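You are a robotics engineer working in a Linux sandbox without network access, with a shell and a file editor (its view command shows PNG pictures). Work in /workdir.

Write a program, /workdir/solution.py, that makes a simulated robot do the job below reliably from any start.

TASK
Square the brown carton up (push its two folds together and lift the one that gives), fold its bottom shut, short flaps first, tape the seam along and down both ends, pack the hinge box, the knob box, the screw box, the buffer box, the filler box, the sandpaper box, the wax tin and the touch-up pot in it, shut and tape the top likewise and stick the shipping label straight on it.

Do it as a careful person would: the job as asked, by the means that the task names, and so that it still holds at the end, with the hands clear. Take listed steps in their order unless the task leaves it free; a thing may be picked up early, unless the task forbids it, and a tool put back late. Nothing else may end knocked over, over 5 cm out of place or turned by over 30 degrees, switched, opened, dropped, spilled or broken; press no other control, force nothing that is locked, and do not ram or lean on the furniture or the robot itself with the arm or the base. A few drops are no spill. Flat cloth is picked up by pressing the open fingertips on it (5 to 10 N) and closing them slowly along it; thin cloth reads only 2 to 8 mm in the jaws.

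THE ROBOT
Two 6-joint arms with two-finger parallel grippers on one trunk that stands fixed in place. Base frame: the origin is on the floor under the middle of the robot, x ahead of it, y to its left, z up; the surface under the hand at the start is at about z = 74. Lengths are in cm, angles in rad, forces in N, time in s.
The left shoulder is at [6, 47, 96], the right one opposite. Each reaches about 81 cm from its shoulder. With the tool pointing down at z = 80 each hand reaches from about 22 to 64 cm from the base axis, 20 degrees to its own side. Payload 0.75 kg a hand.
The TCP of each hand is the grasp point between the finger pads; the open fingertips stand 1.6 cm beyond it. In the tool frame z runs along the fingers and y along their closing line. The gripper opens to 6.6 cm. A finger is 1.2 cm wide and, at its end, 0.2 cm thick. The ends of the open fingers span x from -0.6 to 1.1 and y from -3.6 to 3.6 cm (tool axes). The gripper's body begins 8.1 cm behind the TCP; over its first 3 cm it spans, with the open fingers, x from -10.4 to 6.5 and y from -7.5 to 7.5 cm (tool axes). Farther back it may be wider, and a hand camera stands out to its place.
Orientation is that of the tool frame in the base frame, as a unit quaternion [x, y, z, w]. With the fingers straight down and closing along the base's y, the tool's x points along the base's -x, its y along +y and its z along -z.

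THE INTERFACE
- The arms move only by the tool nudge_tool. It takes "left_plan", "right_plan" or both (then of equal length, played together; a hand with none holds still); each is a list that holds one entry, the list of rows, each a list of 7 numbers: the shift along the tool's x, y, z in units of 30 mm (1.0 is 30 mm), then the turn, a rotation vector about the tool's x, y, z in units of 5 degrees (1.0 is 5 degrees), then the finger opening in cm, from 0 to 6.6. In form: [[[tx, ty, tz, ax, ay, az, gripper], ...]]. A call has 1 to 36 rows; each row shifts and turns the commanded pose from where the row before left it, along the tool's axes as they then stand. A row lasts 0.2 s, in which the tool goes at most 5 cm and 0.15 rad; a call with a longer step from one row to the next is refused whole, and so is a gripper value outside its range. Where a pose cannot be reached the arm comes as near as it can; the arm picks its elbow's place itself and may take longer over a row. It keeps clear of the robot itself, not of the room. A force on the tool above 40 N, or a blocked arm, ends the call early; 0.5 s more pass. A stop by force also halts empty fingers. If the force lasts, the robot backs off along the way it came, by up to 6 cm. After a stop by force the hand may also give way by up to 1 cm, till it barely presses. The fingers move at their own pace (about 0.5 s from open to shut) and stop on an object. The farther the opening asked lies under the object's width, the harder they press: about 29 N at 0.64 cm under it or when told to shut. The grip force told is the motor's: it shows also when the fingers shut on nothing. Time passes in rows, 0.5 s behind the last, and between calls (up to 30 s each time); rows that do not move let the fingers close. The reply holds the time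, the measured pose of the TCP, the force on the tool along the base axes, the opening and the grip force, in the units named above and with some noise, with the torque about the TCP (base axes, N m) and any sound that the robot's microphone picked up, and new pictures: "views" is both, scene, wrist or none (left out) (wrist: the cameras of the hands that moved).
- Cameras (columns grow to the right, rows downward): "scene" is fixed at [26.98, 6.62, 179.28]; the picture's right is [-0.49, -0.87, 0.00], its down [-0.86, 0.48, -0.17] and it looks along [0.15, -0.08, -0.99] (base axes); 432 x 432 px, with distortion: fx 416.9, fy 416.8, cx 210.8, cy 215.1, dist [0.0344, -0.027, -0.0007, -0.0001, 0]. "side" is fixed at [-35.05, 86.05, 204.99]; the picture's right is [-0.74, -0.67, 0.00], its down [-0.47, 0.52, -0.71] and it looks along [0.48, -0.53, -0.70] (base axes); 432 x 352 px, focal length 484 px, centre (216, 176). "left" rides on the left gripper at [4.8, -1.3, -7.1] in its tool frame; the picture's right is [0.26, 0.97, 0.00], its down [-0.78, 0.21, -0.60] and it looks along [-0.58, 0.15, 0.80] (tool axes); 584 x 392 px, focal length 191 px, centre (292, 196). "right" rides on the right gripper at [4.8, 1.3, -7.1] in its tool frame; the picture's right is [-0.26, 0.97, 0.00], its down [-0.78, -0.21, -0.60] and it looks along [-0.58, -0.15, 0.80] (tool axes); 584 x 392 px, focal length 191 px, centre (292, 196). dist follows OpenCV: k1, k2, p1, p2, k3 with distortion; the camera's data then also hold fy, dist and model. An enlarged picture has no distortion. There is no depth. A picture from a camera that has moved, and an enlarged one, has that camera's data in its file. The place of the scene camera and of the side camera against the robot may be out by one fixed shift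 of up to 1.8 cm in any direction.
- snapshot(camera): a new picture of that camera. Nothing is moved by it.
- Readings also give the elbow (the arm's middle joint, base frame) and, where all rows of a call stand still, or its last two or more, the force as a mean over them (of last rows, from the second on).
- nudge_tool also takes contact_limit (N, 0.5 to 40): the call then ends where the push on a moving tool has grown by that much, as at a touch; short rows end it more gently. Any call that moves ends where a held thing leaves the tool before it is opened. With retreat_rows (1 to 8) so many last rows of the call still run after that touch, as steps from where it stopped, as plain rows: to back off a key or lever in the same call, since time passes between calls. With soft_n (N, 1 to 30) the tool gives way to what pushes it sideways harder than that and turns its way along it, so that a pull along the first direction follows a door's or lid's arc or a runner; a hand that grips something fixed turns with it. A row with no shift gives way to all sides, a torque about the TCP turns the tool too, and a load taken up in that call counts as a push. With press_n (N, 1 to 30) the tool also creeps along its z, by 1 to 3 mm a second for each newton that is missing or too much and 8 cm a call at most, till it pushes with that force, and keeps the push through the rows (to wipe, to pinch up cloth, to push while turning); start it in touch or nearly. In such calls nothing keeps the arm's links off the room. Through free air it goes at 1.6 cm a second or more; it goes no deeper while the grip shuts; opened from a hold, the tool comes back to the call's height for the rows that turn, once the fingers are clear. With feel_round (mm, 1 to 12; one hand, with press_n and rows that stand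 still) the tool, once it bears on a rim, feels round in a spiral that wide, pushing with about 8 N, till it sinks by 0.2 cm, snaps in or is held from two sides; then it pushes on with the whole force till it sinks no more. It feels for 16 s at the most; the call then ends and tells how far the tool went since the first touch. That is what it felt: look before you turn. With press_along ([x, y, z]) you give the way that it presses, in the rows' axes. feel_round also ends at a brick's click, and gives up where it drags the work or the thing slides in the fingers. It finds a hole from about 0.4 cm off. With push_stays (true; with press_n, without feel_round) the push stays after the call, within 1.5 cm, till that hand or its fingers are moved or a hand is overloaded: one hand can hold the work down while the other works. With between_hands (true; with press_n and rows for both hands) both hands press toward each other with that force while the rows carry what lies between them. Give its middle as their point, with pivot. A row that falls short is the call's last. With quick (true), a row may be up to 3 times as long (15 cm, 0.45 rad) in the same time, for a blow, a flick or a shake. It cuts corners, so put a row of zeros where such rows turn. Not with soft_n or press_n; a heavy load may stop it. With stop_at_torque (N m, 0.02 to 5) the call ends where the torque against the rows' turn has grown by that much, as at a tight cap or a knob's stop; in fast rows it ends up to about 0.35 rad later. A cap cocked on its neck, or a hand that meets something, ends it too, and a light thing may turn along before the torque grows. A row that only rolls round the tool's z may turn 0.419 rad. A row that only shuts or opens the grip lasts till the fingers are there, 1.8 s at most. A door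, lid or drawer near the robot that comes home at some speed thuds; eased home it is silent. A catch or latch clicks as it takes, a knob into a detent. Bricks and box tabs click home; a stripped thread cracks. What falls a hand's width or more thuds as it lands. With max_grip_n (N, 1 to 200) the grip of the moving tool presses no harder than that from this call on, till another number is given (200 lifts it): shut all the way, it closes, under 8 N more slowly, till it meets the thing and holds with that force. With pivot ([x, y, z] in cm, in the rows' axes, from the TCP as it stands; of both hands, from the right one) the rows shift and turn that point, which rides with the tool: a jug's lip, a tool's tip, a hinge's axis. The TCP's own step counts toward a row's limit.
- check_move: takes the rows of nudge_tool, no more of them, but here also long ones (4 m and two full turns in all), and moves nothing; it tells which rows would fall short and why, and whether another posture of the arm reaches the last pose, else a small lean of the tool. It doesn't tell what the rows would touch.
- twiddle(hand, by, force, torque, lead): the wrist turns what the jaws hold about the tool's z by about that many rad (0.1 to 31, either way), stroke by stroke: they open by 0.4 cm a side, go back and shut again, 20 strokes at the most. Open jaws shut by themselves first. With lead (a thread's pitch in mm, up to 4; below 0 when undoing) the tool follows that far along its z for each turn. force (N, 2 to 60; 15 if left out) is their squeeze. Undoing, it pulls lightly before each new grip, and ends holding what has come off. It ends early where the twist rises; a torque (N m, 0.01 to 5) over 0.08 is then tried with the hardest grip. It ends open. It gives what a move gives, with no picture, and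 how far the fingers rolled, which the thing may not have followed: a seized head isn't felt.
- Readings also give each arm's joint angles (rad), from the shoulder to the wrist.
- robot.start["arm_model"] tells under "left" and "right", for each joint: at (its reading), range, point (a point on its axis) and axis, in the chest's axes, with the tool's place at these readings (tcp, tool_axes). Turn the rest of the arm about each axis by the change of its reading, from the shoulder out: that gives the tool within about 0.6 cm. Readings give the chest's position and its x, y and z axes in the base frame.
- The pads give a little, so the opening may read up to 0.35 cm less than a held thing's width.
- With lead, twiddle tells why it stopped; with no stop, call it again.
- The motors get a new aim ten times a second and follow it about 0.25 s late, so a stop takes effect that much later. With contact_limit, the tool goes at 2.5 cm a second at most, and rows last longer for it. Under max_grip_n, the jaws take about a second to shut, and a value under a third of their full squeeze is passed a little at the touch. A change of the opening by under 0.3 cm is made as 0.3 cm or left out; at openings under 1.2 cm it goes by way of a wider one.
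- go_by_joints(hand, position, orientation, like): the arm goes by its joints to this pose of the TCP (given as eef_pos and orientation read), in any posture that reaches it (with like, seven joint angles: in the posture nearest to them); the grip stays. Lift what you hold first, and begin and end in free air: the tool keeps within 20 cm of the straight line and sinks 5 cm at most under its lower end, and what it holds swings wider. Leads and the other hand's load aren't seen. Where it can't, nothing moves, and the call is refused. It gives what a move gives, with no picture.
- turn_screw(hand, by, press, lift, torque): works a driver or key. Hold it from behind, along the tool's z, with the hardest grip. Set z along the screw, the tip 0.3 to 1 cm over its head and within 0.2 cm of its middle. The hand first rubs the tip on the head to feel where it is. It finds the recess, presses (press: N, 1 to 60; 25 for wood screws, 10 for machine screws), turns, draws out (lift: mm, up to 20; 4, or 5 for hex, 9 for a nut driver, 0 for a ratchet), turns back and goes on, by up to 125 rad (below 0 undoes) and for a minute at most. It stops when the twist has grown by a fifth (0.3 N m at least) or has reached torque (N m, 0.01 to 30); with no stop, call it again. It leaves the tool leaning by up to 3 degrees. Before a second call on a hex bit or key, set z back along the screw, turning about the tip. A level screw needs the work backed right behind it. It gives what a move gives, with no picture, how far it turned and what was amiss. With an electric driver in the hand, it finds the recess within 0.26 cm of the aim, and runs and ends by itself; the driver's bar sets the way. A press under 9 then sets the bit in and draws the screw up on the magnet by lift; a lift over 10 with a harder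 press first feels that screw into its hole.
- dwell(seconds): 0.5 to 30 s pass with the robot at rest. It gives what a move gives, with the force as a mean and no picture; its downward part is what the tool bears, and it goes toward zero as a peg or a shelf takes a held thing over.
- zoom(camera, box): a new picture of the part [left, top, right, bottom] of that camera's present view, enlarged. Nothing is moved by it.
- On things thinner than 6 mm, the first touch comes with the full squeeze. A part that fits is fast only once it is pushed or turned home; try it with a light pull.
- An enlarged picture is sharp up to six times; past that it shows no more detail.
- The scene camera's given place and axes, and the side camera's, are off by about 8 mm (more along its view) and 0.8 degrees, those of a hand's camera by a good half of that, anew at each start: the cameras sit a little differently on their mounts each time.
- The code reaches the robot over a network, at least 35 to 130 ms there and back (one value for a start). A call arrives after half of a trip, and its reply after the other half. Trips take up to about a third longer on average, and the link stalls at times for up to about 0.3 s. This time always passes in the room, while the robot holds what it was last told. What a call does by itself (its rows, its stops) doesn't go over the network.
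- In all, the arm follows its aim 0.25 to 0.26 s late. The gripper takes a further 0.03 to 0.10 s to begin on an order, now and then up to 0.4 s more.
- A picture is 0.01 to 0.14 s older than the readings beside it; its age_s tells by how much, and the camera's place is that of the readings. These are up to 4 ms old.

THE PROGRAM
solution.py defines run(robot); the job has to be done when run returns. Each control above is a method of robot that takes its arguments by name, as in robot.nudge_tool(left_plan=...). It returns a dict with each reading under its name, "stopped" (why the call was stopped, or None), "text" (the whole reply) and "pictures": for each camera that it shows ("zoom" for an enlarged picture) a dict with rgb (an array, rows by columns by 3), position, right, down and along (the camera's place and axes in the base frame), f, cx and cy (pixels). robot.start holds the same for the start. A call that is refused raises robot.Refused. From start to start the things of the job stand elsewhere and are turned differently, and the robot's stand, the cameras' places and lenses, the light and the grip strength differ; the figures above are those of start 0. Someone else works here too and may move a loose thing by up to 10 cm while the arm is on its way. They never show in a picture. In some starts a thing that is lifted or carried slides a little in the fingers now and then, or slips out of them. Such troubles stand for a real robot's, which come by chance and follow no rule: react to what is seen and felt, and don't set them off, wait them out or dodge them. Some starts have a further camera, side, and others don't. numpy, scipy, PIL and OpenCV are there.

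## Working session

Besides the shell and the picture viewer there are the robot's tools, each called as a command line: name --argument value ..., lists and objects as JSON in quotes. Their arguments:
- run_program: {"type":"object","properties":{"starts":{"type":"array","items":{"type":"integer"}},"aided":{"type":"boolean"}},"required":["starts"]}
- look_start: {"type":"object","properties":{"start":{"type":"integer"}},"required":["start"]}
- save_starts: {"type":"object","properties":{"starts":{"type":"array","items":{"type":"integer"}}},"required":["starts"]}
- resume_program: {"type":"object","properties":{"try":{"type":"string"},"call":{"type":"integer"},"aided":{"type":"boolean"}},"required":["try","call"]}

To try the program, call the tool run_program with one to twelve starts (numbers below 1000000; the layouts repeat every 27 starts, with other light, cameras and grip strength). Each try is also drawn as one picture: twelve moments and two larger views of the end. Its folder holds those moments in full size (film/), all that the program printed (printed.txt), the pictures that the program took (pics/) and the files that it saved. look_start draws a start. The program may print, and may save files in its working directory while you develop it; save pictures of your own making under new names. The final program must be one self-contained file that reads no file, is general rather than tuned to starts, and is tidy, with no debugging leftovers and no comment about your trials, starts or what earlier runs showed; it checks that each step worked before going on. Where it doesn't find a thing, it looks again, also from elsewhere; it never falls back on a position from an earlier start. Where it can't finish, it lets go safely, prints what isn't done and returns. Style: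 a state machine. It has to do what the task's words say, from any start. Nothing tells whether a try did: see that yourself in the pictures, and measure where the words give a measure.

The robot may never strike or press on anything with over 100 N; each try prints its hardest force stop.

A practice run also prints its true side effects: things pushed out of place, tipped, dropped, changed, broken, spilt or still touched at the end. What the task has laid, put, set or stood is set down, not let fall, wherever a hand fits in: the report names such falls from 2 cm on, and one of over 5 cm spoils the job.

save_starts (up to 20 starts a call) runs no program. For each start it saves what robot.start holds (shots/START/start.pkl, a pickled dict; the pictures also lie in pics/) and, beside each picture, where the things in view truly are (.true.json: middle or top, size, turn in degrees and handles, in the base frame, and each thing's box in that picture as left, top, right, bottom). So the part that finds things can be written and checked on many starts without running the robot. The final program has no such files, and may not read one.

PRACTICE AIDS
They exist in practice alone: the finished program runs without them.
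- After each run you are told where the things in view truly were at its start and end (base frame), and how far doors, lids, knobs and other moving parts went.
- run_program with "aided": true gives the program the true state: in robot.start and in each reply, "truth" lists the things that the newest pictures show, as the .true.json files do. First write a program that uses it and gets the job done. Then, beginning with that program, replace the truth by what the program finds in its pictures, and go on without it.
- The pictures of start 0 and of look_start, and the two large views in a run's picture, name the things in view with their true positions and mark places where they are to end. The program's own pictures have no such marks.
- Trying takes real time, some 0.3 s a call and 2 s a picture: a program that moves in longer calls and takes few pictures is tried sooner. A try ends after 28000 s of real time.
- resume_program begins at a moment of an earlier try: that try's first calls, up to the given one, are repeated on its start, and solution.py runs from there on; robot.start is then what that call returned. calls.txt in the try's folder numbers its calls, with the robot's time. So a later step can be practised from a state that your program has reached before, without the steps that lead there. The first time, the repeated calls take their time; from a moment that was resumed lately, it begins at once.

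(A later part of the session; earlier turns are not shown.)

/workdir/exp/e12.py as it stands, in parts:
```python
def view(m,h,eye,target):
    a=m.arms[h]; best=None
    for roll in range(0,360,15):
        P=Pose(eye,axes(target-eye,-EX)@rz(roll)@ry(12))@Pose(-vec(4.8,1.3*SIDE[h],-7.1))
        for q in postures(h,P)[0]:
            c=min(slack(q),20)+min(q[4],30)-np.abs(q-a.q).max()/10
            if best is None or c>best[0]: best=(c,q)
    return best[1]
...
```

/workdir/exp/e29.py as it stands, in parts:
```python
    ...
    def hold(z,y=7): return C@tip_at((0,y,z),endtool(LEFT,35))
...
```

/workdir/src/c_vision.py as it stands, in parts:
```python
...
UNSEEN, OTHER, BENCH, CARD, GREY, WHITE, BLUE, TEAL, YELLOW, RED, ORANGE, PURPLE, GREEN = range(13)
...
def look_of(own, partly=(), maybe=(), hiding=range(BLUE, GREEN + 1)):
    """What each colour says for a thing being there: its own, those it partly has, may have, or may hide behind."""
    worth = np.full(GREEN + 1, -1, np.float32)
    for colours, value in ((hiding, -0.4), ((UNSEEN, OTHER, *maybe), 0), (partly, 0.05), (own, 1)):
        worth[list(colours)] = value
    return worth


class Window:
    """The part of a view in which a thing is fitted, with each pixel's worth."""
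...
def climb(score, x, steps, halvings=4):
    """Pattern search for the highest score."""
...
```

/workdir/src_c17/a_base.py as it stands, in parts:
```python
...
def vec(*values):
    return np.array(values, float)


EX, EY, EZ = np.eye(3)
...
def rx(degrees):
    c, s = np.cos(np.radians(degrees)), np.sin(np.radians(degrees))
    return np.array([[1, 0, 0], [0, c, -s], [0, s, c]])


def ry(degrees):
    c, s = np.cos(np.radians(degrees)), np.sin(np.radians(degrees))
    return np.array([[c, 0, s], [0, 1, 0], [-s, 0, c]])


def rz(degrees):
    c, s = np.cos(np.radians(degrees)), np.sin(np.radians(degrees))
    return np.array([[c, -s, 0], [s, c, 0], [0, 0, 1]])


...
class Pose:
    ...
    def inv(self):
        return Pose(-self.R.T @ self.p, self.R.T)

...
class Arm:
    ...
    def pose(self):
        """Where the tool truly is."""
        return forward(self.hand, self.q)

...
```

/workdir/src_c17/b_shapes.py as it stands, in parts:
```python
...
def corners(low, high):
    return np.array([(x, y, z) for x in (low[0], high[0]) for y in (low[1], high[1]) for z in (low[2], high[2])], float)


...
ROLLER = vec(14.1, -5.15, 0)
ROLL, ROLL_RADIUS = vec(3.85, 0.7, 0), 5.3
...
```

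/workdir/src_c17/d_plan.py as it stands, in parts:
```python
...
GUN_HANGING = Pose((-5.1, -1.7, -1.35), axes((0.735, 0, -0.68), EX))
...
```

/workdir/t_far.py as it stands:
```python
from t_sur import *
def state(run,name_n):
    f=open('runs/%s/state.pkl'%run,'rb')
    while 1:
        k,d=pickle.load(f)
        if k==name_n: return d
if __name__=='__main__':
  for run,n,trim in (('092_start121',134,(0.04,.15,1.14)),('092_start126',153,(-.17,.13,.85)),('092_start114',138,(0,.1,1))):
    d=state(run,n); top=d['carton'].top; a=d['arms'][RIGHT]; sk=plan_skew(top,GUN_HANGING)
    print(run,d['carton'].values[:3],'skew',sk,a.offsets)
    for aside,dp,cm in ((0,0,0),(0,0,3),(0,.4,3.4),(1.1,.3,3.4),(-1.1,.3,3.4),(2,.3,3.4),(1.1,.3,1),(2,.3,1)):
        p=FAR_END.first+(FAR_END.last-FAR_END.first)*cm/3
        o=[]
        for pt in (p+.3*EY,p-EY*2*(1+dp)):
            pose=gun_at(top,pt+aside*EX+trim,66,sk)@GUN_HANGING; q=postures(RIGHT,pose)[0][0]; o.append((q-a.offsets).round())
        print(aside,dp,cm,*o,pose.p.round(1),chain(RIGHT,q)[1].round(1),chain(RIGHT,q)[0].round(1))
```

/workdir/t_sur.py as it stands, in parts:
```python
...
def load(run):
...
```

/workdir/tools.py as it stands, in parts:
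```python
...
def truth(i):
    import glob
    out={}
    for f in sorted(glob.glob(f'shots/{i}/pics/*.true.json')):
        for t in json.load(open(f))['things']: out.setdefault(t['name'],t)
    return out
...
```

View /workdir/v/a.png

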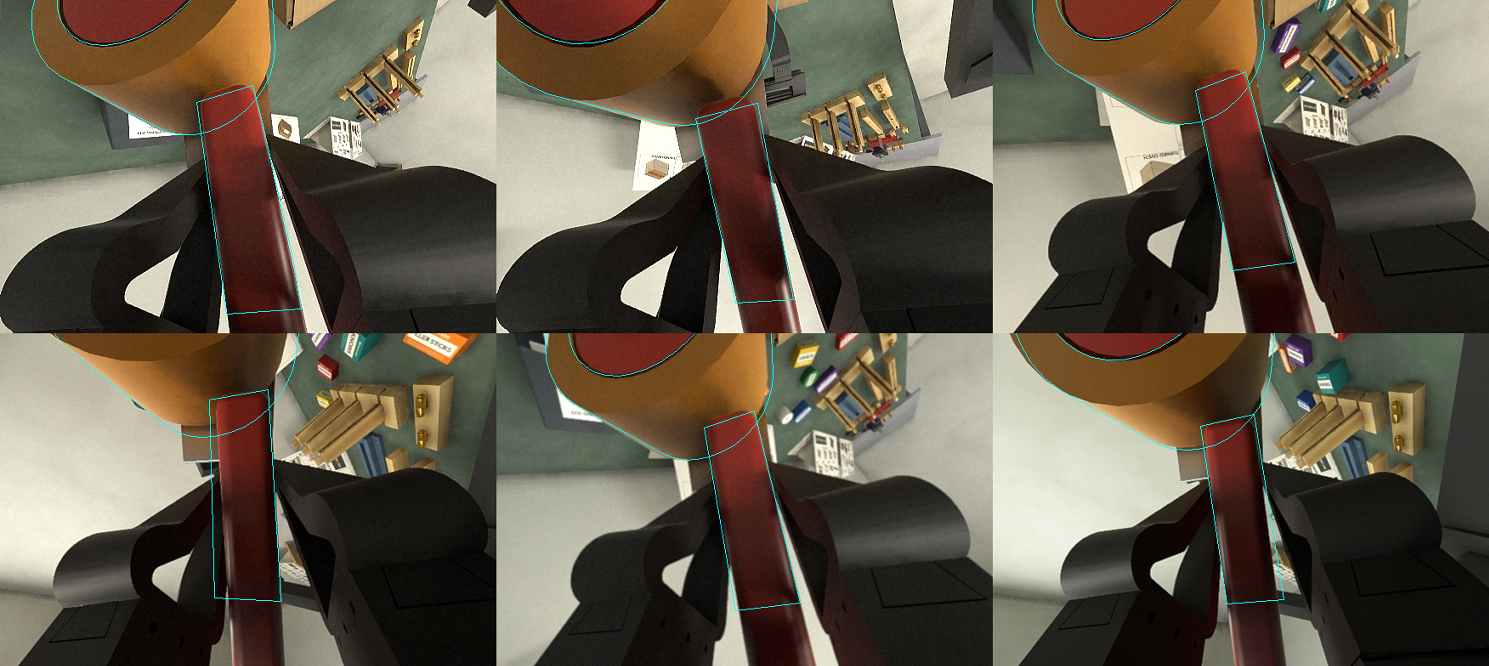

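```bash
cd /workdir; grep -h "  GUN" runs/08[89]_*/log.txt runs/09*/log.txt | grep "roller err" | sed -E 's/.*roller err \[(.*)\] nominal err \[(.*)\]/\1 \2/' | python3 -c "
import sys,numpy as np
a=np.loadtxt(sys.stdin); print(len(a),'fit/nominal mean',a.mean(0).round(2),'std',a.std(0).round(2))"
cat > t_hold4.py <<'E'
from t_far import *
D=pickle.load(open('/tmp/hold.pkl','rb'))
def ring(r,*zs): return np.array([ROLL+r*rz(a)[:,0]+z*EZ for a in range(0,360,10) for z in zs])
def shapes(c): return ring(c[0],-c[1],c[2]),ring(c[3],c[2]+c[4]),corners((-9,-1.7-c[5],-c[6]),(-c[7],-1.7+c[8],c[9]))
C0=vec(5.3,2.5,2.5,3.75,.05,1.1,1.4,2.2,1,1.5)
PIV=vec(-1,-1.7,1.5)
def seat_of(x): return Pose(PIV+vec(x[0],x[4],x[1]),ry(x[2])@rz(x[3])@rx(x[5]))@Pose(-PIV)
def scorer(view):
    tool=view.arm.pose@GUN_HANGING.inv(); view.pose=view.arm.pose@view.seat@view.arm.mount
    W=[Window(view,look,tool@np.vstack(shapes(C0)),1) for look in(look_of([ORANGE,RED,CARD],hiding=()),look_of([RED],hiding=()))]
    def score(x,S):
        G=tool@seat_of(x); roll,hub,handle=(G@s for s in S); g=seat_of(x)@GUN_HANGING.p-GUN_HANGING.p
        return (W[0].score([roll,handle])+W[1].score([hub,handle]))/W[0].weight-30*((g/vec(1,.25,1))**2).sum()-30*((x[2:4]/vec(10,8))**2).sum()-30*(x[5]/3)**2
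    return score
def run_all(c,steps,label):
    S=shapes(c); E={k:[] for k in('N','S0','S','F')}; R={}; t=time.time(); n=0
    for run,ps in D.items():
        for k,o in enumerate(ps):
            if run[-3:] in('121','126') and k: continue
            x=np.zeros(6); rows=[]
            for name,aside,rip,true,v in o['rows']:
                sc=scorer(v); x=climb(lambda x:sc(np.array(x),S),x,steps,3)[1]; n+=1
                T=o['top'].inv()@v.arm.pose@GUN_HANGING.inv(); rows.append((name,aside,rip,true,x,T@ROLLER-true[:3],T@seat_of(x)@ROLLER-true[:3],v))
            R[run,k]=rows
            for key in E:
                sel=[np.r_[r[5],r[6],r[4]] for r in rows if r[0][0]==key[0] and (key[0]!='S' or (float(r[0][1:])<10)==(key=='S0'))][:4]
                if sel and run[-2:]!='60': E[key].append(np.mean(sel,axis=0))
    print(label,'%.3fs'%((time.time()-t)/n))
    for key,e in E.items():
        e=np.array(e); print(' ',key,'fit',e[:,3:6].mean(0).round(1),e[:,3:6].std(0).round(2),'x',e[:,6:].mean(0).round(1),e[:,6:].std(0).round(1))
    for key in(('092_start126',0),('091_start60',0)): print('  ',[(r[0],*r[6].round(1).tolist()) for r in R[key] if r[0][0]=='F'][:5])
    return R
if __name__=='__main__':
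    c=C0; st=(.3,.3,2,2,.2,0)
    R=run_all(c,st,'start')
    for it in range(2):
        sample=[(scorer(r[7]),r[4]) for rows in R.values() for r in rows[::6]]
        c=climb(lambda c:(lambda S:sum(sc(x,S) for sc,x in sample))(shapes(c)),c,[0,.1,.1,.1,.1,.1,0,.1,.1,.1],1)[1]; print(c)
        R=run_all(c,st,'shape')
    run_all(c,(.3,.3,2,2,.2,2),'twist')
E
time python3 t_hold4.py | tr -s ' '
```

```text
75 fit/nominal mean [ 0.09 -0.3  -0.05 -0.44  0.01 -0.13] std [0.42 0.4  0.25 0.7  0.36 0.27]
start 0.021s
 N fit [-0.5 0.2 0.8] [0.5 0.5 0.33] x [-0.6 0.2 1.8 1.7 0.2 0. ] [0.1 0.2 1.7 1.4 0.1 0. ]
 S0 fit [-0.3 0.2 0.7] [0.42 0.61 0.36] x [-0.5 0.2 2. -0.2 0.1 0. ] [0.1 0.3 1.8 0.9 0.1 0. ]
 S fit [0. 0.4 0.7] [0.38 0.62 0.33] x [-0.6 0.3 0.4 -1.1 0.1 0. ] [0.2 0.3 2.6 0.9 0.1 0. ]
 F fit [0.2 0.5 0.4] [0.74 0.51 0.25] x [-0.5 0.4 -3.2 -4. -0.1 0. ] [0.3 0.4 2.9 2.6 0.2 0. ]
 [('F0', 2.3, 0.4, 0.9), ('F1', 2.6, 0.2, 1.2), ('F2', 2.9, 0.0, 1.3), ('F1', 3.7, -0.4, 1.6), ('F1', 4.3, -0.5, 1.5)]
 []
[ 5.3 5.9 2.5 3.6 -0.05 1.1 1.4 2.2 0.8 1.6 ]
shape 0.021s
 N fit [-0.5 0.2 0.7] [0.43 0.5 0.32] x [-0.6 0.1 1.6 1.8 0.2 0. ] [0.1 0.2 1.4 1.4 0.1 0. ]
 S0 fit [-0.3 0.1 0.7] [0.42 0.61 0.35] x [-0.5 0.2 1.6 -0. 0.2 0. ] [0.1 0.3 1.4 1. 0.1 0. ]
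 S fit [-0.1 0.3 0.6] [0.38 0.6 0.31] x [-0.5 0.2 -0.1 -0.8 0.1 0. ] [0.2 0.3 2.5 0.8 0.1 0. ]
 F fit [-0. 0.4 0.5] [0.69 0.48 0.23] x [-0.5 0.3 -4.2 -3.6 -0. 0. ] [0.3 0.4 2.9 2.5 0.2 0. ]
 [('F0', 1.7, 0.6, 0.7), ('F1', 2.0, 0.3, 0.9), ('F2', 2.3, 0.2, 1.0), ('F1', 3.1, -0.3, 1.4), ('F1', 3.6, -0.4, 1.3)]
 []
[ 5.3 5.9 2.5 3.6 -0.05 1.1 1.4 2.25 0.75 1.65]
shape 0.021s
 N fit [-0.5 0.2 0.7] [0.36 0.49 0.29] x [-0.6 0.1 1.8 1.9 0.2 0. ] [0.1 0.2 1.3 1.3 0.1 0. ]
 S0 fit [-0.3 0.1 0.7] [0.44 0.62 0.31] x [-0.5 0.2 1.8 0. 0.2 0. ] [0.2 0.3 1.5 0.9 0.1 0. ]
 S fit [-0.1 0.3 0.6] [0.34 0.61 0.32] x [-0.5 0.2 -0.2 -0.8 0.1 0. ] [0.2 0.3 2.5 0.8 0.1 0. ]
 F fit [0. 0.3 0.5] [0.67 0.51 0.27] x [-0.5 0.3 -4.1 -3.6 -0. 0. ] [0.3 0.4 2.8 2.5 0.2 0. ]
 [('F0', 2.0, 0.5, 0.8), ('F1', 2.2, 0.3, 1.0), ('F2', 2.5, 0.1, 1.0), ('F1', 3.1, -0.4, 1.4), ('F1', 3.5, -0.5, 1.4)]
 []
twist 0.026s
 N fit [-0.7 0.2 0.7] [0.41 0.49 0.33] x [-0.6 0.2 1.2 1.8 0.2 -0.7] [0.1 0.3 1.5 1.4 0.1 1.2]
 S0 fit [-0.3 0.1 0.7] [0.37 0.6 0.33] x [-0.5 0.2 1.7 0. 0.2 -0.1] [0.1 0.3 1.8 0.9 0.1 1. ]
 S fit [0.2 0.2 0.6] [0.32 0.59 0.31] x [-0.5 0.2 0.5 -0.7 0.1 0.8] [0.2 0.3 2.8 0.8 0.1 0.9]
 F fit [0.5 0.3 0.7] [0.78 0.49 0.27] x [-0.5 0.3 -3. -3.3 -0. 2.3] [0.3 0.4 3.1 2.3 0.2 1.6]
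 [('F0', 2.4, 0.3, 1.0), ('F1', 2.8, 0.1, 1.3), ('F2', 3.0, -0.0, 1.3), ('F1', 3.6, -0.5, 1.7), ('F1', 4.0, -0.6, 1.6)]
 []
real	1m2.950s
user	1m2.759s
sys	0m0.295s
```

```bash
cd /workdir; cat > t_hold5.py <<'E'
from t_far import *
D=pickle.load(open('/tmp/hold.pkl','rb'))
def ring(r,*zs): return np.array([ROLL+r*rz(a)[:,0]+z*EZ for a in range(0,360,10) for z in zs])
S=ring(5.3,-2.9,2.5),ring(3.65,2.5),corners((-9,-2.8,-1.4),(-2.25,-.9,1.6))
def run_all(pivot,k0,label):
    def seat_of(x): return Pose(pivot+vec(x[0],x[4],x[1]),ry(x[2])@rz(x[3]))@Pose(-pivot)
    def fit1(view,x0,ref,k):
        tool=view.arm.pose@GUN_HANGING.inv(); view.pose=view.arm.pose@view.seat@view.arm.mount
        W=[Window(view,look,tool@np.vstack(S),1) for look in(look_of([ORANGE,RED,CARD],hiding=()),look_of([RED],hiding=()))]
        def score(x):
            G=tool@seat_of(x); roll,hub,handle=(G@s for s in S)
            return (W[0].score([roll,handle])+W[1].score([hub,handle]))/W[0].weight-k*((np.array(x)-ref)[[0,1,4]]**2).sum()
        return climb(score,x0,(.3,.3,2,2,.2),3)[1]
    E={k:[] for k in('N','S0','S','F')}; R={}
    for run,ps in D.items():
        for k,o in enumerate(ps):
            if run[-3:] in('121','126') and k: continue
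            x=ref=vec(-.6,.2,0,0,.15); rows=[]
            for name,aside,rip,true,v in o['rows']:
                x=fit1(v,x,ref,k0 if rows else 300)
                if not rows: ref=x
                T=o['top'].inv()@v.arm.pose@GUN_HANGING.inv(); rows.append((name,aside,rip,true,x,T@ROLLER-true[:3],T@seat_of(x)@ROLLER-true[:3],v))
            R[run,k]=rows
            for key in E:
                sel=[np.r_[r[5],r[6],r[4]] for r in rows if r[0][0]==key[0] and (key[0]!='S' or (float(r[0][1:])<10)==(key=='S0'))][:4]
                if sel and run[-2:]!='60': E[key].append(np.mean(sel,axis=0))
    print(label)
    for key,e in E.items():
        e=np.array(e); print(' ',key,'fit',e[:,3:6].mean(0).round(1),e[:,3:6].std(0).round(2),'x',e[:,6:].mean(0).round(1),e[:,6:].std(0).round(1))
    for key,st in(('092_start126',0),'F'),(('092_start133',1),'S'): print('  ',[(r[0],round(r[4][2]),r[6][0].round(1).item()) for r in R[key] if r[0][0]==st][:9])
    return R
run_all(GUN_HANGING.p,5000,'tcp 5000'); run_all(GUN_HANGING.p,30000,'tcp 30000'); run_all(vec(-5.1,-1.7,0),5000,'axis 5000'); run_all(vec(-5.1,-1.7,0),30000,'axis 30000'); run_all(vec(-6.5,-1.7,0),30000,'back 30000')
E
time python3 t_hold5.py | tr -s ' '
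```

```text
tcp 5000
 N fit [-0.5 0.2 0.7] [0.46 0.51 0.35] x [-0.6 0.2 1.6 1.8 0.1] [0.1 0.2 1.4 1.4 0. ]
 S0 fit [-0.4 0.2 0.8] [0.37 0.59 0.35] x [-0.6 0.3 1.5 -0.3 0.1] [0.1 0.2 1.3 1. 0. ]
 S fit [-0.2 0.5 0.7] [0.27 0.62 0.33] x [-0.6 0.3 -0.4 -1.3 0.2] [0.1 0.2 2.6 1.2 0. ]
 F fit [0.1 0.8 0.3] [0.6 0.64 0.3 ] x [-0.5 0.2 -3.3 -4.6 0.2] [0.2 0.2 3.1 3.1 0.1]
 [('F0', -6, 1.3), ('F1', -4, 2.3), ('F2', -4, 2.6), ('F1', -4, 3.3), ('F1', -4, 3.7), ('F1', -4, 3.6), ('F1', -4, 3.9), ('F3', -4, 3.9), ('F3.4', -4, 4.0)]
 [('S0', 1, -0.4), ('S12', -1, -0.3), ('S19', -5, -0.3), ('S20', -7, -0.3), ('S19', -9, -0.4), ('S19', -10, -0.2), ('S19', -12, 0.3), ('S19', -15, 0.0), ('S22', -15, -0.2)]
tcp 30000
 N fit [-0.5 0.2 0.8] [0.46 0.5 0.36] x [-0.7 0.2 1.6 1.7 0.1] [0.1 0.2 1.4 1.3 0. ]
 S0 fit [-0.5 0.3 0.9] [0.38 0.57 0.38] x [-0.6 0.3 1. -0.6 0.1] [0.1 0.2 1.6 1.1 0. ]
 S fit [-0.3 0.6 0.8] [0.32 0.61 0.38] x [-0.6 0.2 -0.9 -1.6 0.1] [0.1 0.2 2.8 1.4 0. ]
 F fit [-0.1 1.1 0.2] [0.57 0.65 0.3 ] x [-0.6 0.2 -4. -5. 0.2] [0.1 0.2 3.3 3.2 0.1]
 [('F0', -5, 1.5), ('F1', -6, 1.8), ('F2', -6, 2.1), ('F1', -5, 3.1), ('F1', -5, 3.5), ('F1', -5, 3.5), ('F1', -5, 3.8), ('F3', -5, 3.8), ('F3.4', -5, 3.9)]
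 [('S0', 0, -0.7), ('S12', -2, -0.6), ('S19', -5, -0.2), ('S20', -6, -0.2), ('S19', -8, -0.2), ('S19', -9, -0.2), ('S19', -12, 0.1), ('S19', -15, -0.2), ('S22', -15, -0.3)]
axis 5000
 N fit [-0.5 0.2 0.7] [0.47 0.5 0.34] x [-0.6 0.2 1.5 1.8 0.1] [0.1 0.2 1.3 1.4 0. ]
 S0 fit [-0.4 0.3 0.8] [0.43 0.58 0.35] x [-0.6 0.3 1.3 -0.4 0.1] [0.1 0.2 1.3 1. 0. ]
 S fit [-0.1 0.4 0.7] [0.45 0.61 0.34] x [-0.6 0.3 -0.2 -1.2 0.2] [0.1 0.2 2.1 1. 0. ]
 F fit [0.1 0.7 0.4] [0.54 0.59 0.27] x [-0.6 0.2 -3.6 -4.4 0.2] [0.2 0.2 3. 2.9 0.1]
 [('F0', -7, 0.9), ('F1', -5, 1.9), ('F2', -5, 2.2), ('F1', -5, 2.8), ('F1', -5, 3.2), ('F1', -6, 3.0), ('F1', -6, 3.3), ('F3', -6, 3.2), ('F3.4', -7, 3.2)]
 [('S0', 0, -0.7), ('S12', -2, -0.4), ('S19', -5, -0.1), ('S20', -6, -0.1), ('S19', -8, -0.0), ('S19', -10, -0.2), ('S19', -12, 0.4), ('S19', -14, 0.4), ('S22', -16, -0.3)]
axis 30000
 N fit [-0.6 0.2 0.8] [0.48 0.5 0.35] x [-0.6 0.2 1.4 1.7 0.1] [0.1 0.2 1.3 1.4 0. ]
 S0 fit [-0.6 0.3 0.9] [0.48 0.58 0.38] x [-0.6 0.2 0.8 -0.6 0.1] [0.1 0.2 1.4 1.1 0. ]
 S fit [-0.3 0.5 0.8] [0.6 0.62 0.39] x [-0.6 0.2 -0.8 -1.4 0.1] [0.1 0.2 2.2 1.2 0. ]
 F fit [-0.1 0.9 0.3] [0.57 0.66 0.32] x [-0.6 0.2 -4.1 -4.5 0.2] [0.1 0.2 3.3 3. 0. ]
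 [('F0', -7, 1.1), ('F1', -8, 1.1), ('F2', -8, 1.4), ('F1', -6, 2.5), ('F1', -6, 3.1), ('F1', -8, 2.6), ('F1', -8, 2.9), ('F3', -8, 2.9), ('F3.4', -9, 2.7)]
 [('S0', 0, -0.6), ('S12', -2, -0.6), ('S19', -4, -0.0), ('S20', -6, -0.1), ('S19', -7, 0.2), ('S19', -9, -0.1), ('S19', -10, 0.8), ('S19', -10, 1.3), ('S22', -10, 1.3)]
back 30000
 N fit [-0.6 0.3 0.8] [0.44 0.5 0.35] x [-0.7 0.3 1.2 1.5 0.1] [0.1 0.2 1.4 1.3 0.1]
 S0 fit [-0.6 0.4 0.9] [0.49 0.56 0.36] x [-0.6 0.3 0.7 -0.7 0.1] [0.1 0.2 1.6 1. 0. ]
 S fit [-0.2 0.5 0.8] [0.67 0.62 0.37] x [-0.6 0.2 -0.5 -1.3 0.2] [0.1 0.2 2.1 1. 0. ]
 F fit [0.2 0.7 0.4] [0.65 0.66 0.31] x [-0.6 0.2 -2.9 -3.9 0.2] [0.2 0.2 2.7 2.8 0.1]
 [('F0', -5, 1.4), ('F1', -7, 1.2), ('F2', -6, 1.7), ('F1', -6, 2.4), ('F1', -4, 3.5), ('F1', -6, 3.3), ('F1', -6, 3.3), ('F3', -6, 3.3), ('F3.4', -6, 3.3)]
 [('S0', 0, -0.7), ('S12', -2, -0.4), ('S19', -4, 0.1), ('S20', -5, 0.0), ('S19', -5, 0.6), ('S19', -5, 1.0), ('S19', -6, 2.1), ('S19', -6, 2.5), ('S22', -7, 2.2)]
real	0m44.436s
user	0m44.246s
sys	0m0.298s
```

```bash
cd /workdir; grep -n "^WIDE\|^FOLD\|FLAP" src/b_shapes.py | head -5; grep -n "def make_items" -A14 src/c_vision.py; for r in 092_start108 089_start49 089_start43 092_start114 092_start133 092_start128; do echo == $r; grep "STOWED" runs/$r/log.txt | sed -E 's/np.float64|array//g; s/  STOWED //' | tr '\n' ';' | sed -E 's/\[[^]]*\] true//g; s/[()]//g; s/, /,/g; s/ +/ /g'; echo; grep -E "CARTON fold_short upright" runs/$r/log.txt | sed -E 's/.*flaps//' | tr '\n' ' '; echo; done
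```

```text
5:LONG, WIDE, HIGH, FLAP = 12.15, 8.65, 5.05, 8.5
95:        self.depth = 2 * HIGH + FLAP * (stance != UPRIGHT)
123:        tips = hinges + FLAP * (inward * sind(angles) + EZ * cosd(angles))[:, None]
365:def make_items():
366-    return {item.name: item for item in (
367-        Item("hinge box", BLUE, (7, 4.8, 3.6)), Item("knob box", TEAL, (5, 4.8, 4)),
368-        Item("screw box", YELLOW, (5.8, 4, 2.8)), Item("buffer box", RED, (5.5, 3.8, 2.2)),
369-        Item("filler box", ORANGE, (7, 3.4, 2.2)), Item("sandpaper box", PURPLE, (7, 4.8, 2.5)),
370-        Item("wax tin", GREEN, (5, 5, 2.6), True), Item("touch-up pot", WHITE, (4.4, 4.4, 4), True))}
371-
372-
373-class Gun(Thing):
374-    def __init__(self):
375-        shapes = [drum(ROLL, ROLL_RADIUS, 0.3, 5.4), corners((-15, -3, 1.2), (-1.9, -0.5, 4.6))]
376-        super().__init__("tape gun", look_of([RED, ORANGE], maybe=[CARD]), shapes, ROLL + EZ * 5, 10,
377-                         range(-180, 180, 30), (1.2, 1.2, 10))
378-        self.band = np.vstack([drum(ROLLER, 1.2, 0.5, 5.3), [(8.7, 2.9, 0.5), (8.7, 2.9, 5.3)]])
379-
== 092_start108
filler box [3.7,8. ,2.2],-2.0,5;sandpaper box [4.1,-7.2,2.5],-10.0,6;buffer box [-3.3,8.3,1.9],1.0,2;wax tin [-3.2,-9.4,2.2],-40.0,2;hinge box [4. ,0.1,2.2],0.0,0;knob box [-3.3,2.1,2.6],89.0,6;touch-up pot [-3.6,-2. ,2.4],-42.0,0;screw box [3.7,0. ,5.3],-3.0,0;
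 [85.8, 76.6, -1.1, 0.1] / [86. 83. 0. -1.] 0.3s  [85.8, 76.6, 3.7, 1.3] / [86. 82. 5. 0.] 0.2s  [85.8, 76.6, 4.3, 1.3] / [86. 85. 5. 1.] 0.4s  [85.8, 76.6, 4.3, 1.3] / [86. 82. 4. 2.] 0.3s  [85.8, 76.6, 4.3, 1.3] / [84. 80. 5. 1.] 0.3s 
== 089_start49
filler box [2.8,7.8,2.2],-0.0,4;sandpaper box [2.7,-7.3,2.4],1.0,4;buffer box [-4. ,-8.6,1.9],-1.0,1;hinge box [2.8,0.3,2.1],3.0,0;knob box [-4.3,2.7,2.7],-5.0,6;touch-up pot [-4.3,-2.3,2.7],-15.0,5;wax tin [-4.1,9.4,2.1],8.0,0;screw box [2.8,0.1,5.3],-0.0,0;
 [85.8, 76.6, 0.2, 0.3] / [85. 84. 2. 0.] 0.2s 
== 089_start43
sandpaper box [3.5,-7.4,2.8],-2.0,10;buffer box [-3.4,-9.2,2.1],-1.0,5;wax tin [-4. ,14.4,2. ],-82.0,0;hinge box [3.3,-1.8,2.5],0.0,0;knob box [-3.7,0.6,3.8],-11.0,35;touch-up pot [-3.3,-4.9,2.9],-78.0,88;filler box [4.1,8. ,3.9],-1.0,0;screw box [3.6,-1.6,5.7],0.0,0;
 [65.0, 86.2, 0.5, 0.2] / [85. 84. 0. -1.] 0.3s  [65.1, 86.3, 1.2, 1.3] / [85. 85. 2. 1.] 0.3s  [65.0, 86.3, 1.2, 1.2] / [86. 86. 2. -1.] 0.3s 
== 092_start114
sandpaper box [3.7,7.4,2.1],2.0,2;buffer box [-3.4,-8.8,2. ],2.0,3;knob box [-3.4,-2. ,2.6],-88.0,5;touch-up pot [-3.3,2.6,2.7],72.0,2;filler box [3.7,-8.6,1.8],-7.0,0;hinge box [3.6,-0.4,2.3],9.0,3;screw box [-3.2,8. ,2.1],-3.0,0;wax tin [3.2,-0.5,5.4],54.0,3;
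 [87.7, 83.6, -0.0, 0.3] / [85. 82. 1. 1.] 0.3s 
== 092_start133
sandpaper box [3.4,7.5,2.2],-2.0,3;wax tin [-3.6,-9.1,2.5],-76.0,7;screw box [-3.3,8.6,2.2],-0.0,1;hinge box [3.6,-0.4,2.2],0.0,0;knob box [-3.6,1.8,2.7],-0.0,6;touch-up pot [-3.4,-3. ,2.7],80.0,3;filler box [3.7,-7.9,1.8],-2.0,0;buffer box [4.7,-0.4,5.1],0.0,0;
 [85.0, 83.6, -0.0, 0.2] / [38. 85. -2. 1.] 0.3s  [85.0, 83.7, -0.0, 0.2] / [84. 84. -2. 0.] 0.2s 
== 092_start128
filler box [3.3,6.9,2. ],-2.0,2;sandpaper box [3. ,-7.9,2.4],6.0,5;buffer box [-3.6,7.6,2. ],-5.0,2;wax tin [-4. ,-9.5,2. ],-88.0,0;hinge box [3.3,-0.1,2.2],1.0,0;knob box [-3.6,1.8,2.6],88.0,6;touch-up pot [-4. ,-3.2,2.6],20.0,8;screw box [2.6,-0.3,5.4],1.0,0;
 [85.7, 87.6, -1.1, 0.2] / [85. 84. -2. 0.] 0.3s 
```

```bash
cd /workdir; for r in 092_start108 089_start49 089_start43 092_start114 092_start133 092_start128; do echo == $r;  awk '/CARTON pack upright/{f=1} f&&/^STATE fold_short/{g++} g==1' runs/$r/log.txt | grep -E "^[0-9]+ [0-9]+ (fold_short|jaws)" | sed -n '4,7p' | cut -c1-170; done; grep -n "^STATE fold_short" runs/092_start108/log.txt runs/089_start4[39]/log.txt
```

```text
== 092_start108
396 771 fold_short:2064 l [28.9 6.7 81. ] e[0.1 -0.7 0.8] F[2 -5 14] g6.6 r [35.8 -15.2 80.4] e[0.1 0.3 0.2] F[1 3 7] g6.6
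397 772 fold_short:2068 l [28.9 6.3 81. ] e[0.1 -1.2 1.1] F[2 -8 12] g4.6 r [35.4 -14.7 80.3] e[-0.3 0.8 0.4] F[-2 5 8] g4.6
398 773 fold_short:2069 l [28.9 6.1 81. ] e[0.1 -1.4 1.1] F[5 -14 12] g4.2 r [35.3 -14.3 80.4] e[-0.4 1.2 0.5] F[-4 11 15] g3.1
399 778 fold_short:2074 l [25.7 -4.8 81. ] e[1.5 -0.3 1.1] F[4 5 6] g4.2 r [45.7 -12.7 80.4] e[-0.7 0.8 0.5] F[-16 -6 9] g3.1
== 089_start49
703 1265 fold_short:2028 l [29.4 6.1 81. ] e[0.2 -0.4 0.8] F[2 -6 17] g6.6 r [37.1 -15.8 80.7] e[0.3 0.4 0.5] F[0 3 7] g6.6
704 1266 fold_short:2032 l [29.4 5.6 81. ] e[0.2 -0.9 1.1] F[5 -11 10] g4.7 r [36.9 -15.3 80.7] e[0.1 1. 0.8] F[-1 8 12] g4.6
705 1268 fold_short:2033 l [29.5 5.5 80.9] e[0.3 -1. 1.1] F[5 -12 13] g4.1 r [36.5 -14.7 80.7] e[-0.3 1.5 0.8] F[-2 12 5] g3.0
706 1272 fold_short:2038 l [26.4 -4.5 80.9] e[1.7 -0. 1. ] F[2 8 10] g4.1 r [46.4 -12.4 80.6] e[-0.6 1.1 0.7] F[-14 -4 6] g2.9
== 089_start43
496 901 fold_short:2028 l [30.8 9.3 84.6] e[0. 0. 0.] F[-3 4 0] g6.6 r [37.5 -9.5 83. ] e[0. 0. 0.] F[-3 -2 1] g6.6 stopped in row 26 (left hand): the force on the tool p
== 092_start114
556 1080 fold_short:2064 l [32.3 6.7 80.6] e[0.2 -0.3 0.4] F[1 -5 6] g6.6 r [39.2 -15.6 80.8] e[0. 0.4 0.6] F[1 5 6] g6.6
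557 1080 fold_short:2068 l [32.3 6.4 80.5] e[0.2 -0.6 0.6] F[5 -8 12] g4.5 r [39.1 -15.5 80.5] e[-0. 0.5 0.6] F[1 5 8] g4.5
558 1082 fold_short:2069 l [32.2 5.9 80.5] e[0.1 -1.1 0.6] F[6 -15 11] g3.1 r [38.7 -14.8 80.5] e[-0.4 1.2 0.6] F[-3 8 10] g2.7
559 1087 fold_short:2074 l [28.6 -4.4 80.8] e[1.5 0.1 0.9] F[-1 9 12] g2.9 r [49. -12.7 80.5] e[-0.5 0.8 0.6] F[-11 -3 5] g2.7
== 092_start133
369 706 fold_short:2064 l [29.4 6.3 80.3] e[-0. -0.1 0.1] F[1 -4 5] g6.6 r [37.2 -15.6 80.6] e[0.1 0.8 0.4] F[1 4 3] g6.6
370 707 fold_short:2068 l [29.4 6.1 80.3] e[-0. -0.3 0.4] F[-1 -2 8] g4.6 r [37.1 -15.5 80.5] e[0. 0.9 0.6] F[0 4 8] g4.5
371 709 fold_short:2069 l [29.4 5.7 80.4] e[-0.1 -0.7 0.5] F[4 -9 13] g3.6 r [36.9 -15. 80.6] e[-0.2 1.4 0.7] F[-1 9 10] g3.0
372 713 fold_short:2074 l [25.6 -4.4 80.7] e[1.5 0.1 0.8] F[-1 12 12] g3.4 r [46.1 -12.5 80.6] e[-0.4 1. 0.7] F[-12 -6 8] g3.0
== 092_start128
401 804 fold_short:2064 l [29.7 6.3 80.5] e[0.1 -0.2 0.4] F[1 -3 7] g6.6 r [36.5 -15.8 80.8] e[0. 0.7 0.6] F[1 5 5] g6.6
402 805 fold_short:2068 l [29.7 6.2 80.2] e[0.1 -0.4 0.3] F[3 -4 8] g4.5 r [36.5 -15.9 80.5] e[0.1 0.6 0.6] F[0 3 7] g4.5
403 807 fold_short:2069 l [29.5 5.8 80.2] e[-0. -0.7 0.3] F[1 -6 6] g3.0 r [36.3 -15.4 80.5] e[-0.2 1.1 0.6] F[-1 6 9] g3.1
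404 811 fold_short:2074 l [25.7 -4.2 80.3] e[1.5 0.3 0.4] F[2 9 5] g3.0 r [45.8 -12.6 80.5] e[-0.7 0.9 0.6] F[-15 -5 8] g3.0
runs/092_start108/log.txt:104:STATE fold_short 83 t 163
runs/092_start108/log.txt:451:STATE fold_short 392 t 756
runs/092_start108/log.txt:486:STATE fold_short 429 t 839
runs/092_start108/log.txt:541:STATE fold_short 485 t 952
runs/092_start108/log.txt:576:STATE fold_short 522 t 1034
runs/092_start108/log.txt:611:STATE fold_short 559 t 1114
runs/089_start43/log.txt:107:STATE fold_short 84 t 164
runs/089_start43/log.txt:594:STATE fold_short 492 t 886
runs/089_start43/log.txt:615:STATE fold_short 512 t 928
runs/089_start43/log.txt:652:STATE fold_short 550 t 1020
runs/089_start43/log.txt:687:STATE fold_short 587 t 1104
runs/089_start49/log.txt:124:STATE fold_short 98 t 188
runs/089_start49/log.txt:846:STATE fold_short 699 t 1248
```

```bash
cd /workdir; grep -E "^STATE pack|PLAN|STOWED|SEE|drag" runs/092_start123/log.txt | awk '/STATE pack/{f=1} f' | sed -E 's/np.float64|array//g' | cut -c1-170 | sed -n '1,62p' | grep -v "pick_options"; grep -c plan_dragging runs/0[89]*/log.txt | grep -v ":0"
```

```text
STATE pack 232 t 458
  PLAN plan_packing filler box 4.15 ('left', -18, 0, 0) (1, 19, 0) at [3.5 7.6 0.6] best pick 2.00 0.6s
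  PLAN plan_packing filler box 4.00 ('left', -30, 0, 0) (-1, 19, 0) at [3.5 -7.6 0.6] best pick 2.00 0.2s
  SEE filler box True m1.00 moved 0.4 err [-0.1 -0.2] -1
  STOWED filler box [3.79 7.36 0.6 ] true (([3.4, 7.4, 2. ]), (-1.0), 1)
STATE pack 246 t 491
  PLAN plan_packing sandpaper box 3.43 ('left', -30, 180, 0) (-1, 19, 0) at [3.5 -7.6 0.6] best pick 1.61 0.2s
  SEE sandpaper box True m1.00 moved 0.1 err [0.2 -0.1] 0
  STOWED sandpaper box [3.59 -8.09 0.6 ] true (([3.4, -7.9, 2.3]), (1.0), 4)
STATE pack 261 t 522
  PLAN plan_packing buffer box -6.76 ('left', -6, 204, 0) (1, 15, -8) at [-3.5 8.4 0.6] best pick 1.62 0.8s
  PLAN plan_packing buffer box 2.16 ('left', 30, 0, 0) (1, 23, 8) at [-3.5 -8.4 0.6] best pick 1.62 0.3s
  PLAN plan_packing wax tin -6.05 ('left', -6, 0, 0) (1, 15, -8) at [-3.5 8.6 0.6] best pick 2.00 0.8s
  PLAN plan_packing wax tin 2.28 ('left', 30, 15, 0) (1, 23, 8) at [-3.5 -8.6 0.6] best pick 2.00 0.3s
  PLAN plan_packing screw box -inf None None at [-3.5 8.2 0.6] best pick -9.00 0.0s
  PLAN plan_packing screw box -inf None None at [-3.5 -8.2 0.6] best pick -9.00 0.0s
  PLAN plan_packing hinge box 4.62 ('left', 6, 0, 0) (1, 15, 0) at [3.7 0. 0.6] best pick 1.93 0.4s
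  SEE hinge box True m1.00 moved 0.1 err [0.1 0.1] 1
  STOWED hinge box [3.86 -0.19 0.6 ] true (([3.5, 0.1, 2.2]), (1.0), 0)
STATE pack 275 t 553
  PLAN plan_packing buffer box -6.76 ('left', -6, 204, 0) (1, 15, -8) at [-3.5 8.4 0.6] best pick 1.62 0.9s
  PLAN plan_packing buffer box 2.16 ('left', 30, 0, 0) (1, 23, 8) at [-3.5 -8.4 0.6] best pick 1.62 0.3s
  PLAN plan_packing wax tin -6.05 ('left', -6, 0, 0) (1, 15, -8) at [-3.5 8.6 0.6] best pick 2.00 0.9s
  PLAN plan_packing wax tin 2.28 ('left', 30, 15, 0) (1, 23, 8) at [-3.5 -8.6 0.6] best pick 2.00 0.3s
  PLAN plan_packing screw box -inf None None at [-3.5 8.2 0.6] best pick -9.00 0.0s
  PLAN plan_packing screw box -inf None None at [-3.5 -8.2 0.6] best pick -9.00 0.0s
  PLAN plan_packing knob box 5.18 ('left', 12, 0, 0) (1, 19, 0) at [-3.7 2.6 0.6] best pick 2.00 0.3s
  PLAN plan_packing knob box 4.34 ('left', 24, 0, 0) (1, 19, 0) at [-3.7 -2.6 0.6] best pick 2.00 0.5s
  SEE knob box True m0.97 moved 0.3 err [-0.1 0. ] -0
  STOWED knob box [-3.42 1.76 0.6 ] true (([-3.7, 1.9, 2.6]), (1.0), 5)
STATE pack 293 t 599
  PLAN plan_packing buffer box -6.76 ('left', -6, 204, 0) (1, 15, -8) at [-3.5 8.4 0.6] best pick 1.62 1.0s
  PLAN plan_packing buffer box 2.16 ('left', 30, 0, 0) (1, 23, 8) at [-3.5 -8.4 0.6] best pick 1.62 0.4s
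  PLAN plan_packing wax tin -6.05 ('left', -6, 0, 0) (1, 15, -8) at [-3.5 8.6 0.6] best pick 2.00 0.8s
  PLAN plan_packing wax tin 2.28 ('left', 30, 15, 0) (1, 23, 8) at [-3.5 -8.6 0.6] best pick 2.00 0.3s
  PLAN plan_packing screw box -inf None None at [-3.5 8.2 0.6] best pick -9.00 0.0s
  PLAN plan_packing screw box -inf None None at [-3.5 -8.2 0.6] best pick -9.00 0.0s
  PLAN plan_packing touch-up pot 4.35 ('left', 24, 15, 0) (1, 19, 0) at [-3.7 -2.7 0.6] best pick 1.85 0.5s
  SEE touch-up pot True m0.89 moved 0.1 err [0.1 0.1] 0
  STOWED touch-up pot [-3.36 -3.27 0.6 ] true (([-3.5, -3. , 2.8]), (-51.0), 3)
STATE pack 306 t 632
  PLAN plan_packing buffer box -6.76 ('left', -6, 204, 0) (1, 15, -8) at [-3.5 8.4 0.6] best pick 1.62 0.8s
  PLAN plan_packing buffer box 2.16 ('left', 30, 0, 0) (1, 23, 8) at [-3.5 -8.4 0.6] best pick 1.62 0.4s
  PLAN plan_packing wax tin -6.05 ('left', -6, 0, 0) (1, 15, -8) at [-3.5 8.6 0.6] best pick 2.00 0.8s
  PLAN plan_packing wax tin 2.28 ('left', 30, 15, 0) (1, 23, 8) at [-3.5 -8.6 0.6] best pick 2.00 0.3s
runs/088_start29/log.txt:1
runs/088_start38/log.txt:3
runs/091_start86/log.txt:8
runs/092_start117/log.txt:2
runs/092_start123/log.txt:33
```

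```bash
cd /workdir; awk '/^STATE pack 306/{f=1} f' runs/092_start123/log.txt | grep -E "^STATE|dragging|aside|STOWED|SEE|drag:|NOTE" | sed -E 's/np.float64|array//g' | cut -c1-150 | sed -n '1,30p'; echo; for r in 088_start38 091_start86; do echo == $r; grep -E "dragging|drag:|SEE" runs/$r/log.txt | awk '/dragging/{f=1} f' | sed -E 's/np.float64|array//g' | cut -c1-130 | head -9; done; python3 - <<'E'
from tools import *
T=truth(123%27) if os.path.exists('shots/%d'%(123%27)) else {}
for n,t in T.items():
    if 'centre' in t and t['centre'][0]>50: print(n,t['centre'],t.get('size'),t.get('yaw'))
E
```

```text
STATE pack 306 t 632
  SEE wax tin True m0.87 moved 0.1 err [0.1 0.2] -0
  STOWED wax tin [-3.43 -9.79 0.6 ] true (([-3.6, -8.6, 2. ]), (9.0), 0)
STATE pack 322 t 665
  PLAN plan_setting_aside screw box -inf None [67. 12.] -> None 0.3s
  PLAN plan_setting_aside buffer box 6.71 ('left', -30, 180, 0) [46. 36.] -> [43.5 31.5] 0.3s
  SEE buffer box True m0.99 moved 0.3 err [0.1 -0.2] -1
  SEE buffer box True m0.98 moved 0.2 err [0.2 0.1] -0
STATE pack 335 t 692
  PLAN plan_setting_aside screw box -inf None [67. 12.] -> None 0.3s
  PLAN plan_dragging screw box 2.92 left [59.01 17.1 76.89] 0.2s
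336 698 drag:1844 l [66.6 12.4 81.2] e[0.1 0.3 -0.7] F[-9 3 3] g2.0
  SEE screw box True m0.99 moved 0.1 err [0.3 -0. ] -1
340 705 drag:1849 l [59.5 16.3 77.5] e[-0.2 0.3 -0.4] F[7 -2 -6] g2.0
341 706 drag:1851 l [59.6 16.3 81.6] e[-0.1 0.4 -0.2] F[7 -2 -5] g2.0
  SEE screw box True m1.00 moved 0.0 err [0.6 -0.2] 1
STATE pack 342 t 706
  PLAN plan_setting_aside screw box -inf None [67. 12.] -> None 0.3s
  PLAN plan_dragging screw box 2.80 left [59.32 16.85 76.89] 0.2s
343 710 drag:1844 l [66.7 12.1 81.4] e[-0.1 0.4 -0.4] F[-9 3 3] g2.0
  SEE screw box True m1.00 moved 0.5 err [0.2 0. ] -1
346 716 drag:1849 l [59.5 16.2 77.6] e[-0.1 0.2 -0.3] F[6 -2 -4] g2.0
347 717 drag:1851 l [59.3 16.3 81.4] e[-0.2 0.3 -0.5] F[2 -1 -4] g2.0
  SEE screw box True m1.00 moved 0.0 err [0.6 -0.2] 1
STATE pack 348 t 717
  PLAN plan_setting_aside screw box -inf None [67. 12.] -> None 0.3s
  PLAN plan_dragging screw box 2.80 left [59.32 16.85 76.89] 0.2s
349 721 drag:1844 l [66.8 12. 81.5] e[-0.1 0.3 -0.4] F[-9 4 2] g2.0
  SEE screw box True m1.00 moved 0.5 err [0.2 0. ] -0
352 727 drag:1849 l [59.6 16.2 77.5] e[0.1 0.2 -0.4] F[6 -4 -5] g2.0

== 088_start38
  PLAN plan_dragging wax tin -0.44 left [29.17 31.4 77.28] 0.2s
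  SEE flat carton True m0.46 moved 1.7 err [0.9 0.1] 1
  SEE buffer box True m0.95 moved 0.5 err [-0.5 0.2] 2
  SEE buffer box True m0.97 moved 0.6 err [-0.5 0.3] 0
  SEE sandpaper box True m0.98 moved 0.5 err [-0.8 0.3] -0
  SEE sandpaper box True m0.97 moved 0.7 err [-0.3 0.4] -0
  PLAN plan_dragging wax tin -0.44 left [29.17 31.4 77.28] 0.2s
  SEE flat carton True m0.54 moved 0.8 err [1.7 0.1] 3
  PLAN plan_dragging wax tin -0.44 left [29.17 31.4 77.28] 0.2s
== 091_start86
  PLAN plan_dragging buffer box -1.61 right [36.67 6.93 76.29] 0.3s
  PLAN plan_dragging filler box -0.97 right [44.11 -1.9 76.75] 0.4s
  PLAN plan_dragging buffer box -1.61 right [36.67 6.93 76.29] 0.3s
  PLAN plan_dragging filler box -0.98 right [44.11 -1.9 76.75] 0.4s
  PLAN plan_dragging buffer box -1.61 right [37.76 6.3 76.29] 0.3s
  PLAN plan_dragging filler box -0.83 right [44.11 -1.9 76.75] 0.4s
  PLAN plan_dragging buffer box -1.61 right [37.76 6.3 76.29] 0.3s
  PLAN plan_dragging filler box -0.83 right [44.11 -1.9 76.75] 0.4s
screw box [66.3, 12.0, 75.4] [5.8, 4.0, 2.8] 46.0
filler box [53.5, 21.5, 75.1] [7.0, 3.4, 2.2] -87.0
sandpaper box [54.4, 37.0, 75.2] [7.0, 4.8, 2.5] 88.0
touch-up pot [65.8, 36.7, 76.0] [4.4, 4.4, 4.0] 157.0
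shipping label [70.5, -23.0, 81.5] [7.6, 11.4, 0.0] -90.0
middle rail [50.5, 47.5, 84.3] [4.0, 1.9, 19.0] -90.0
```

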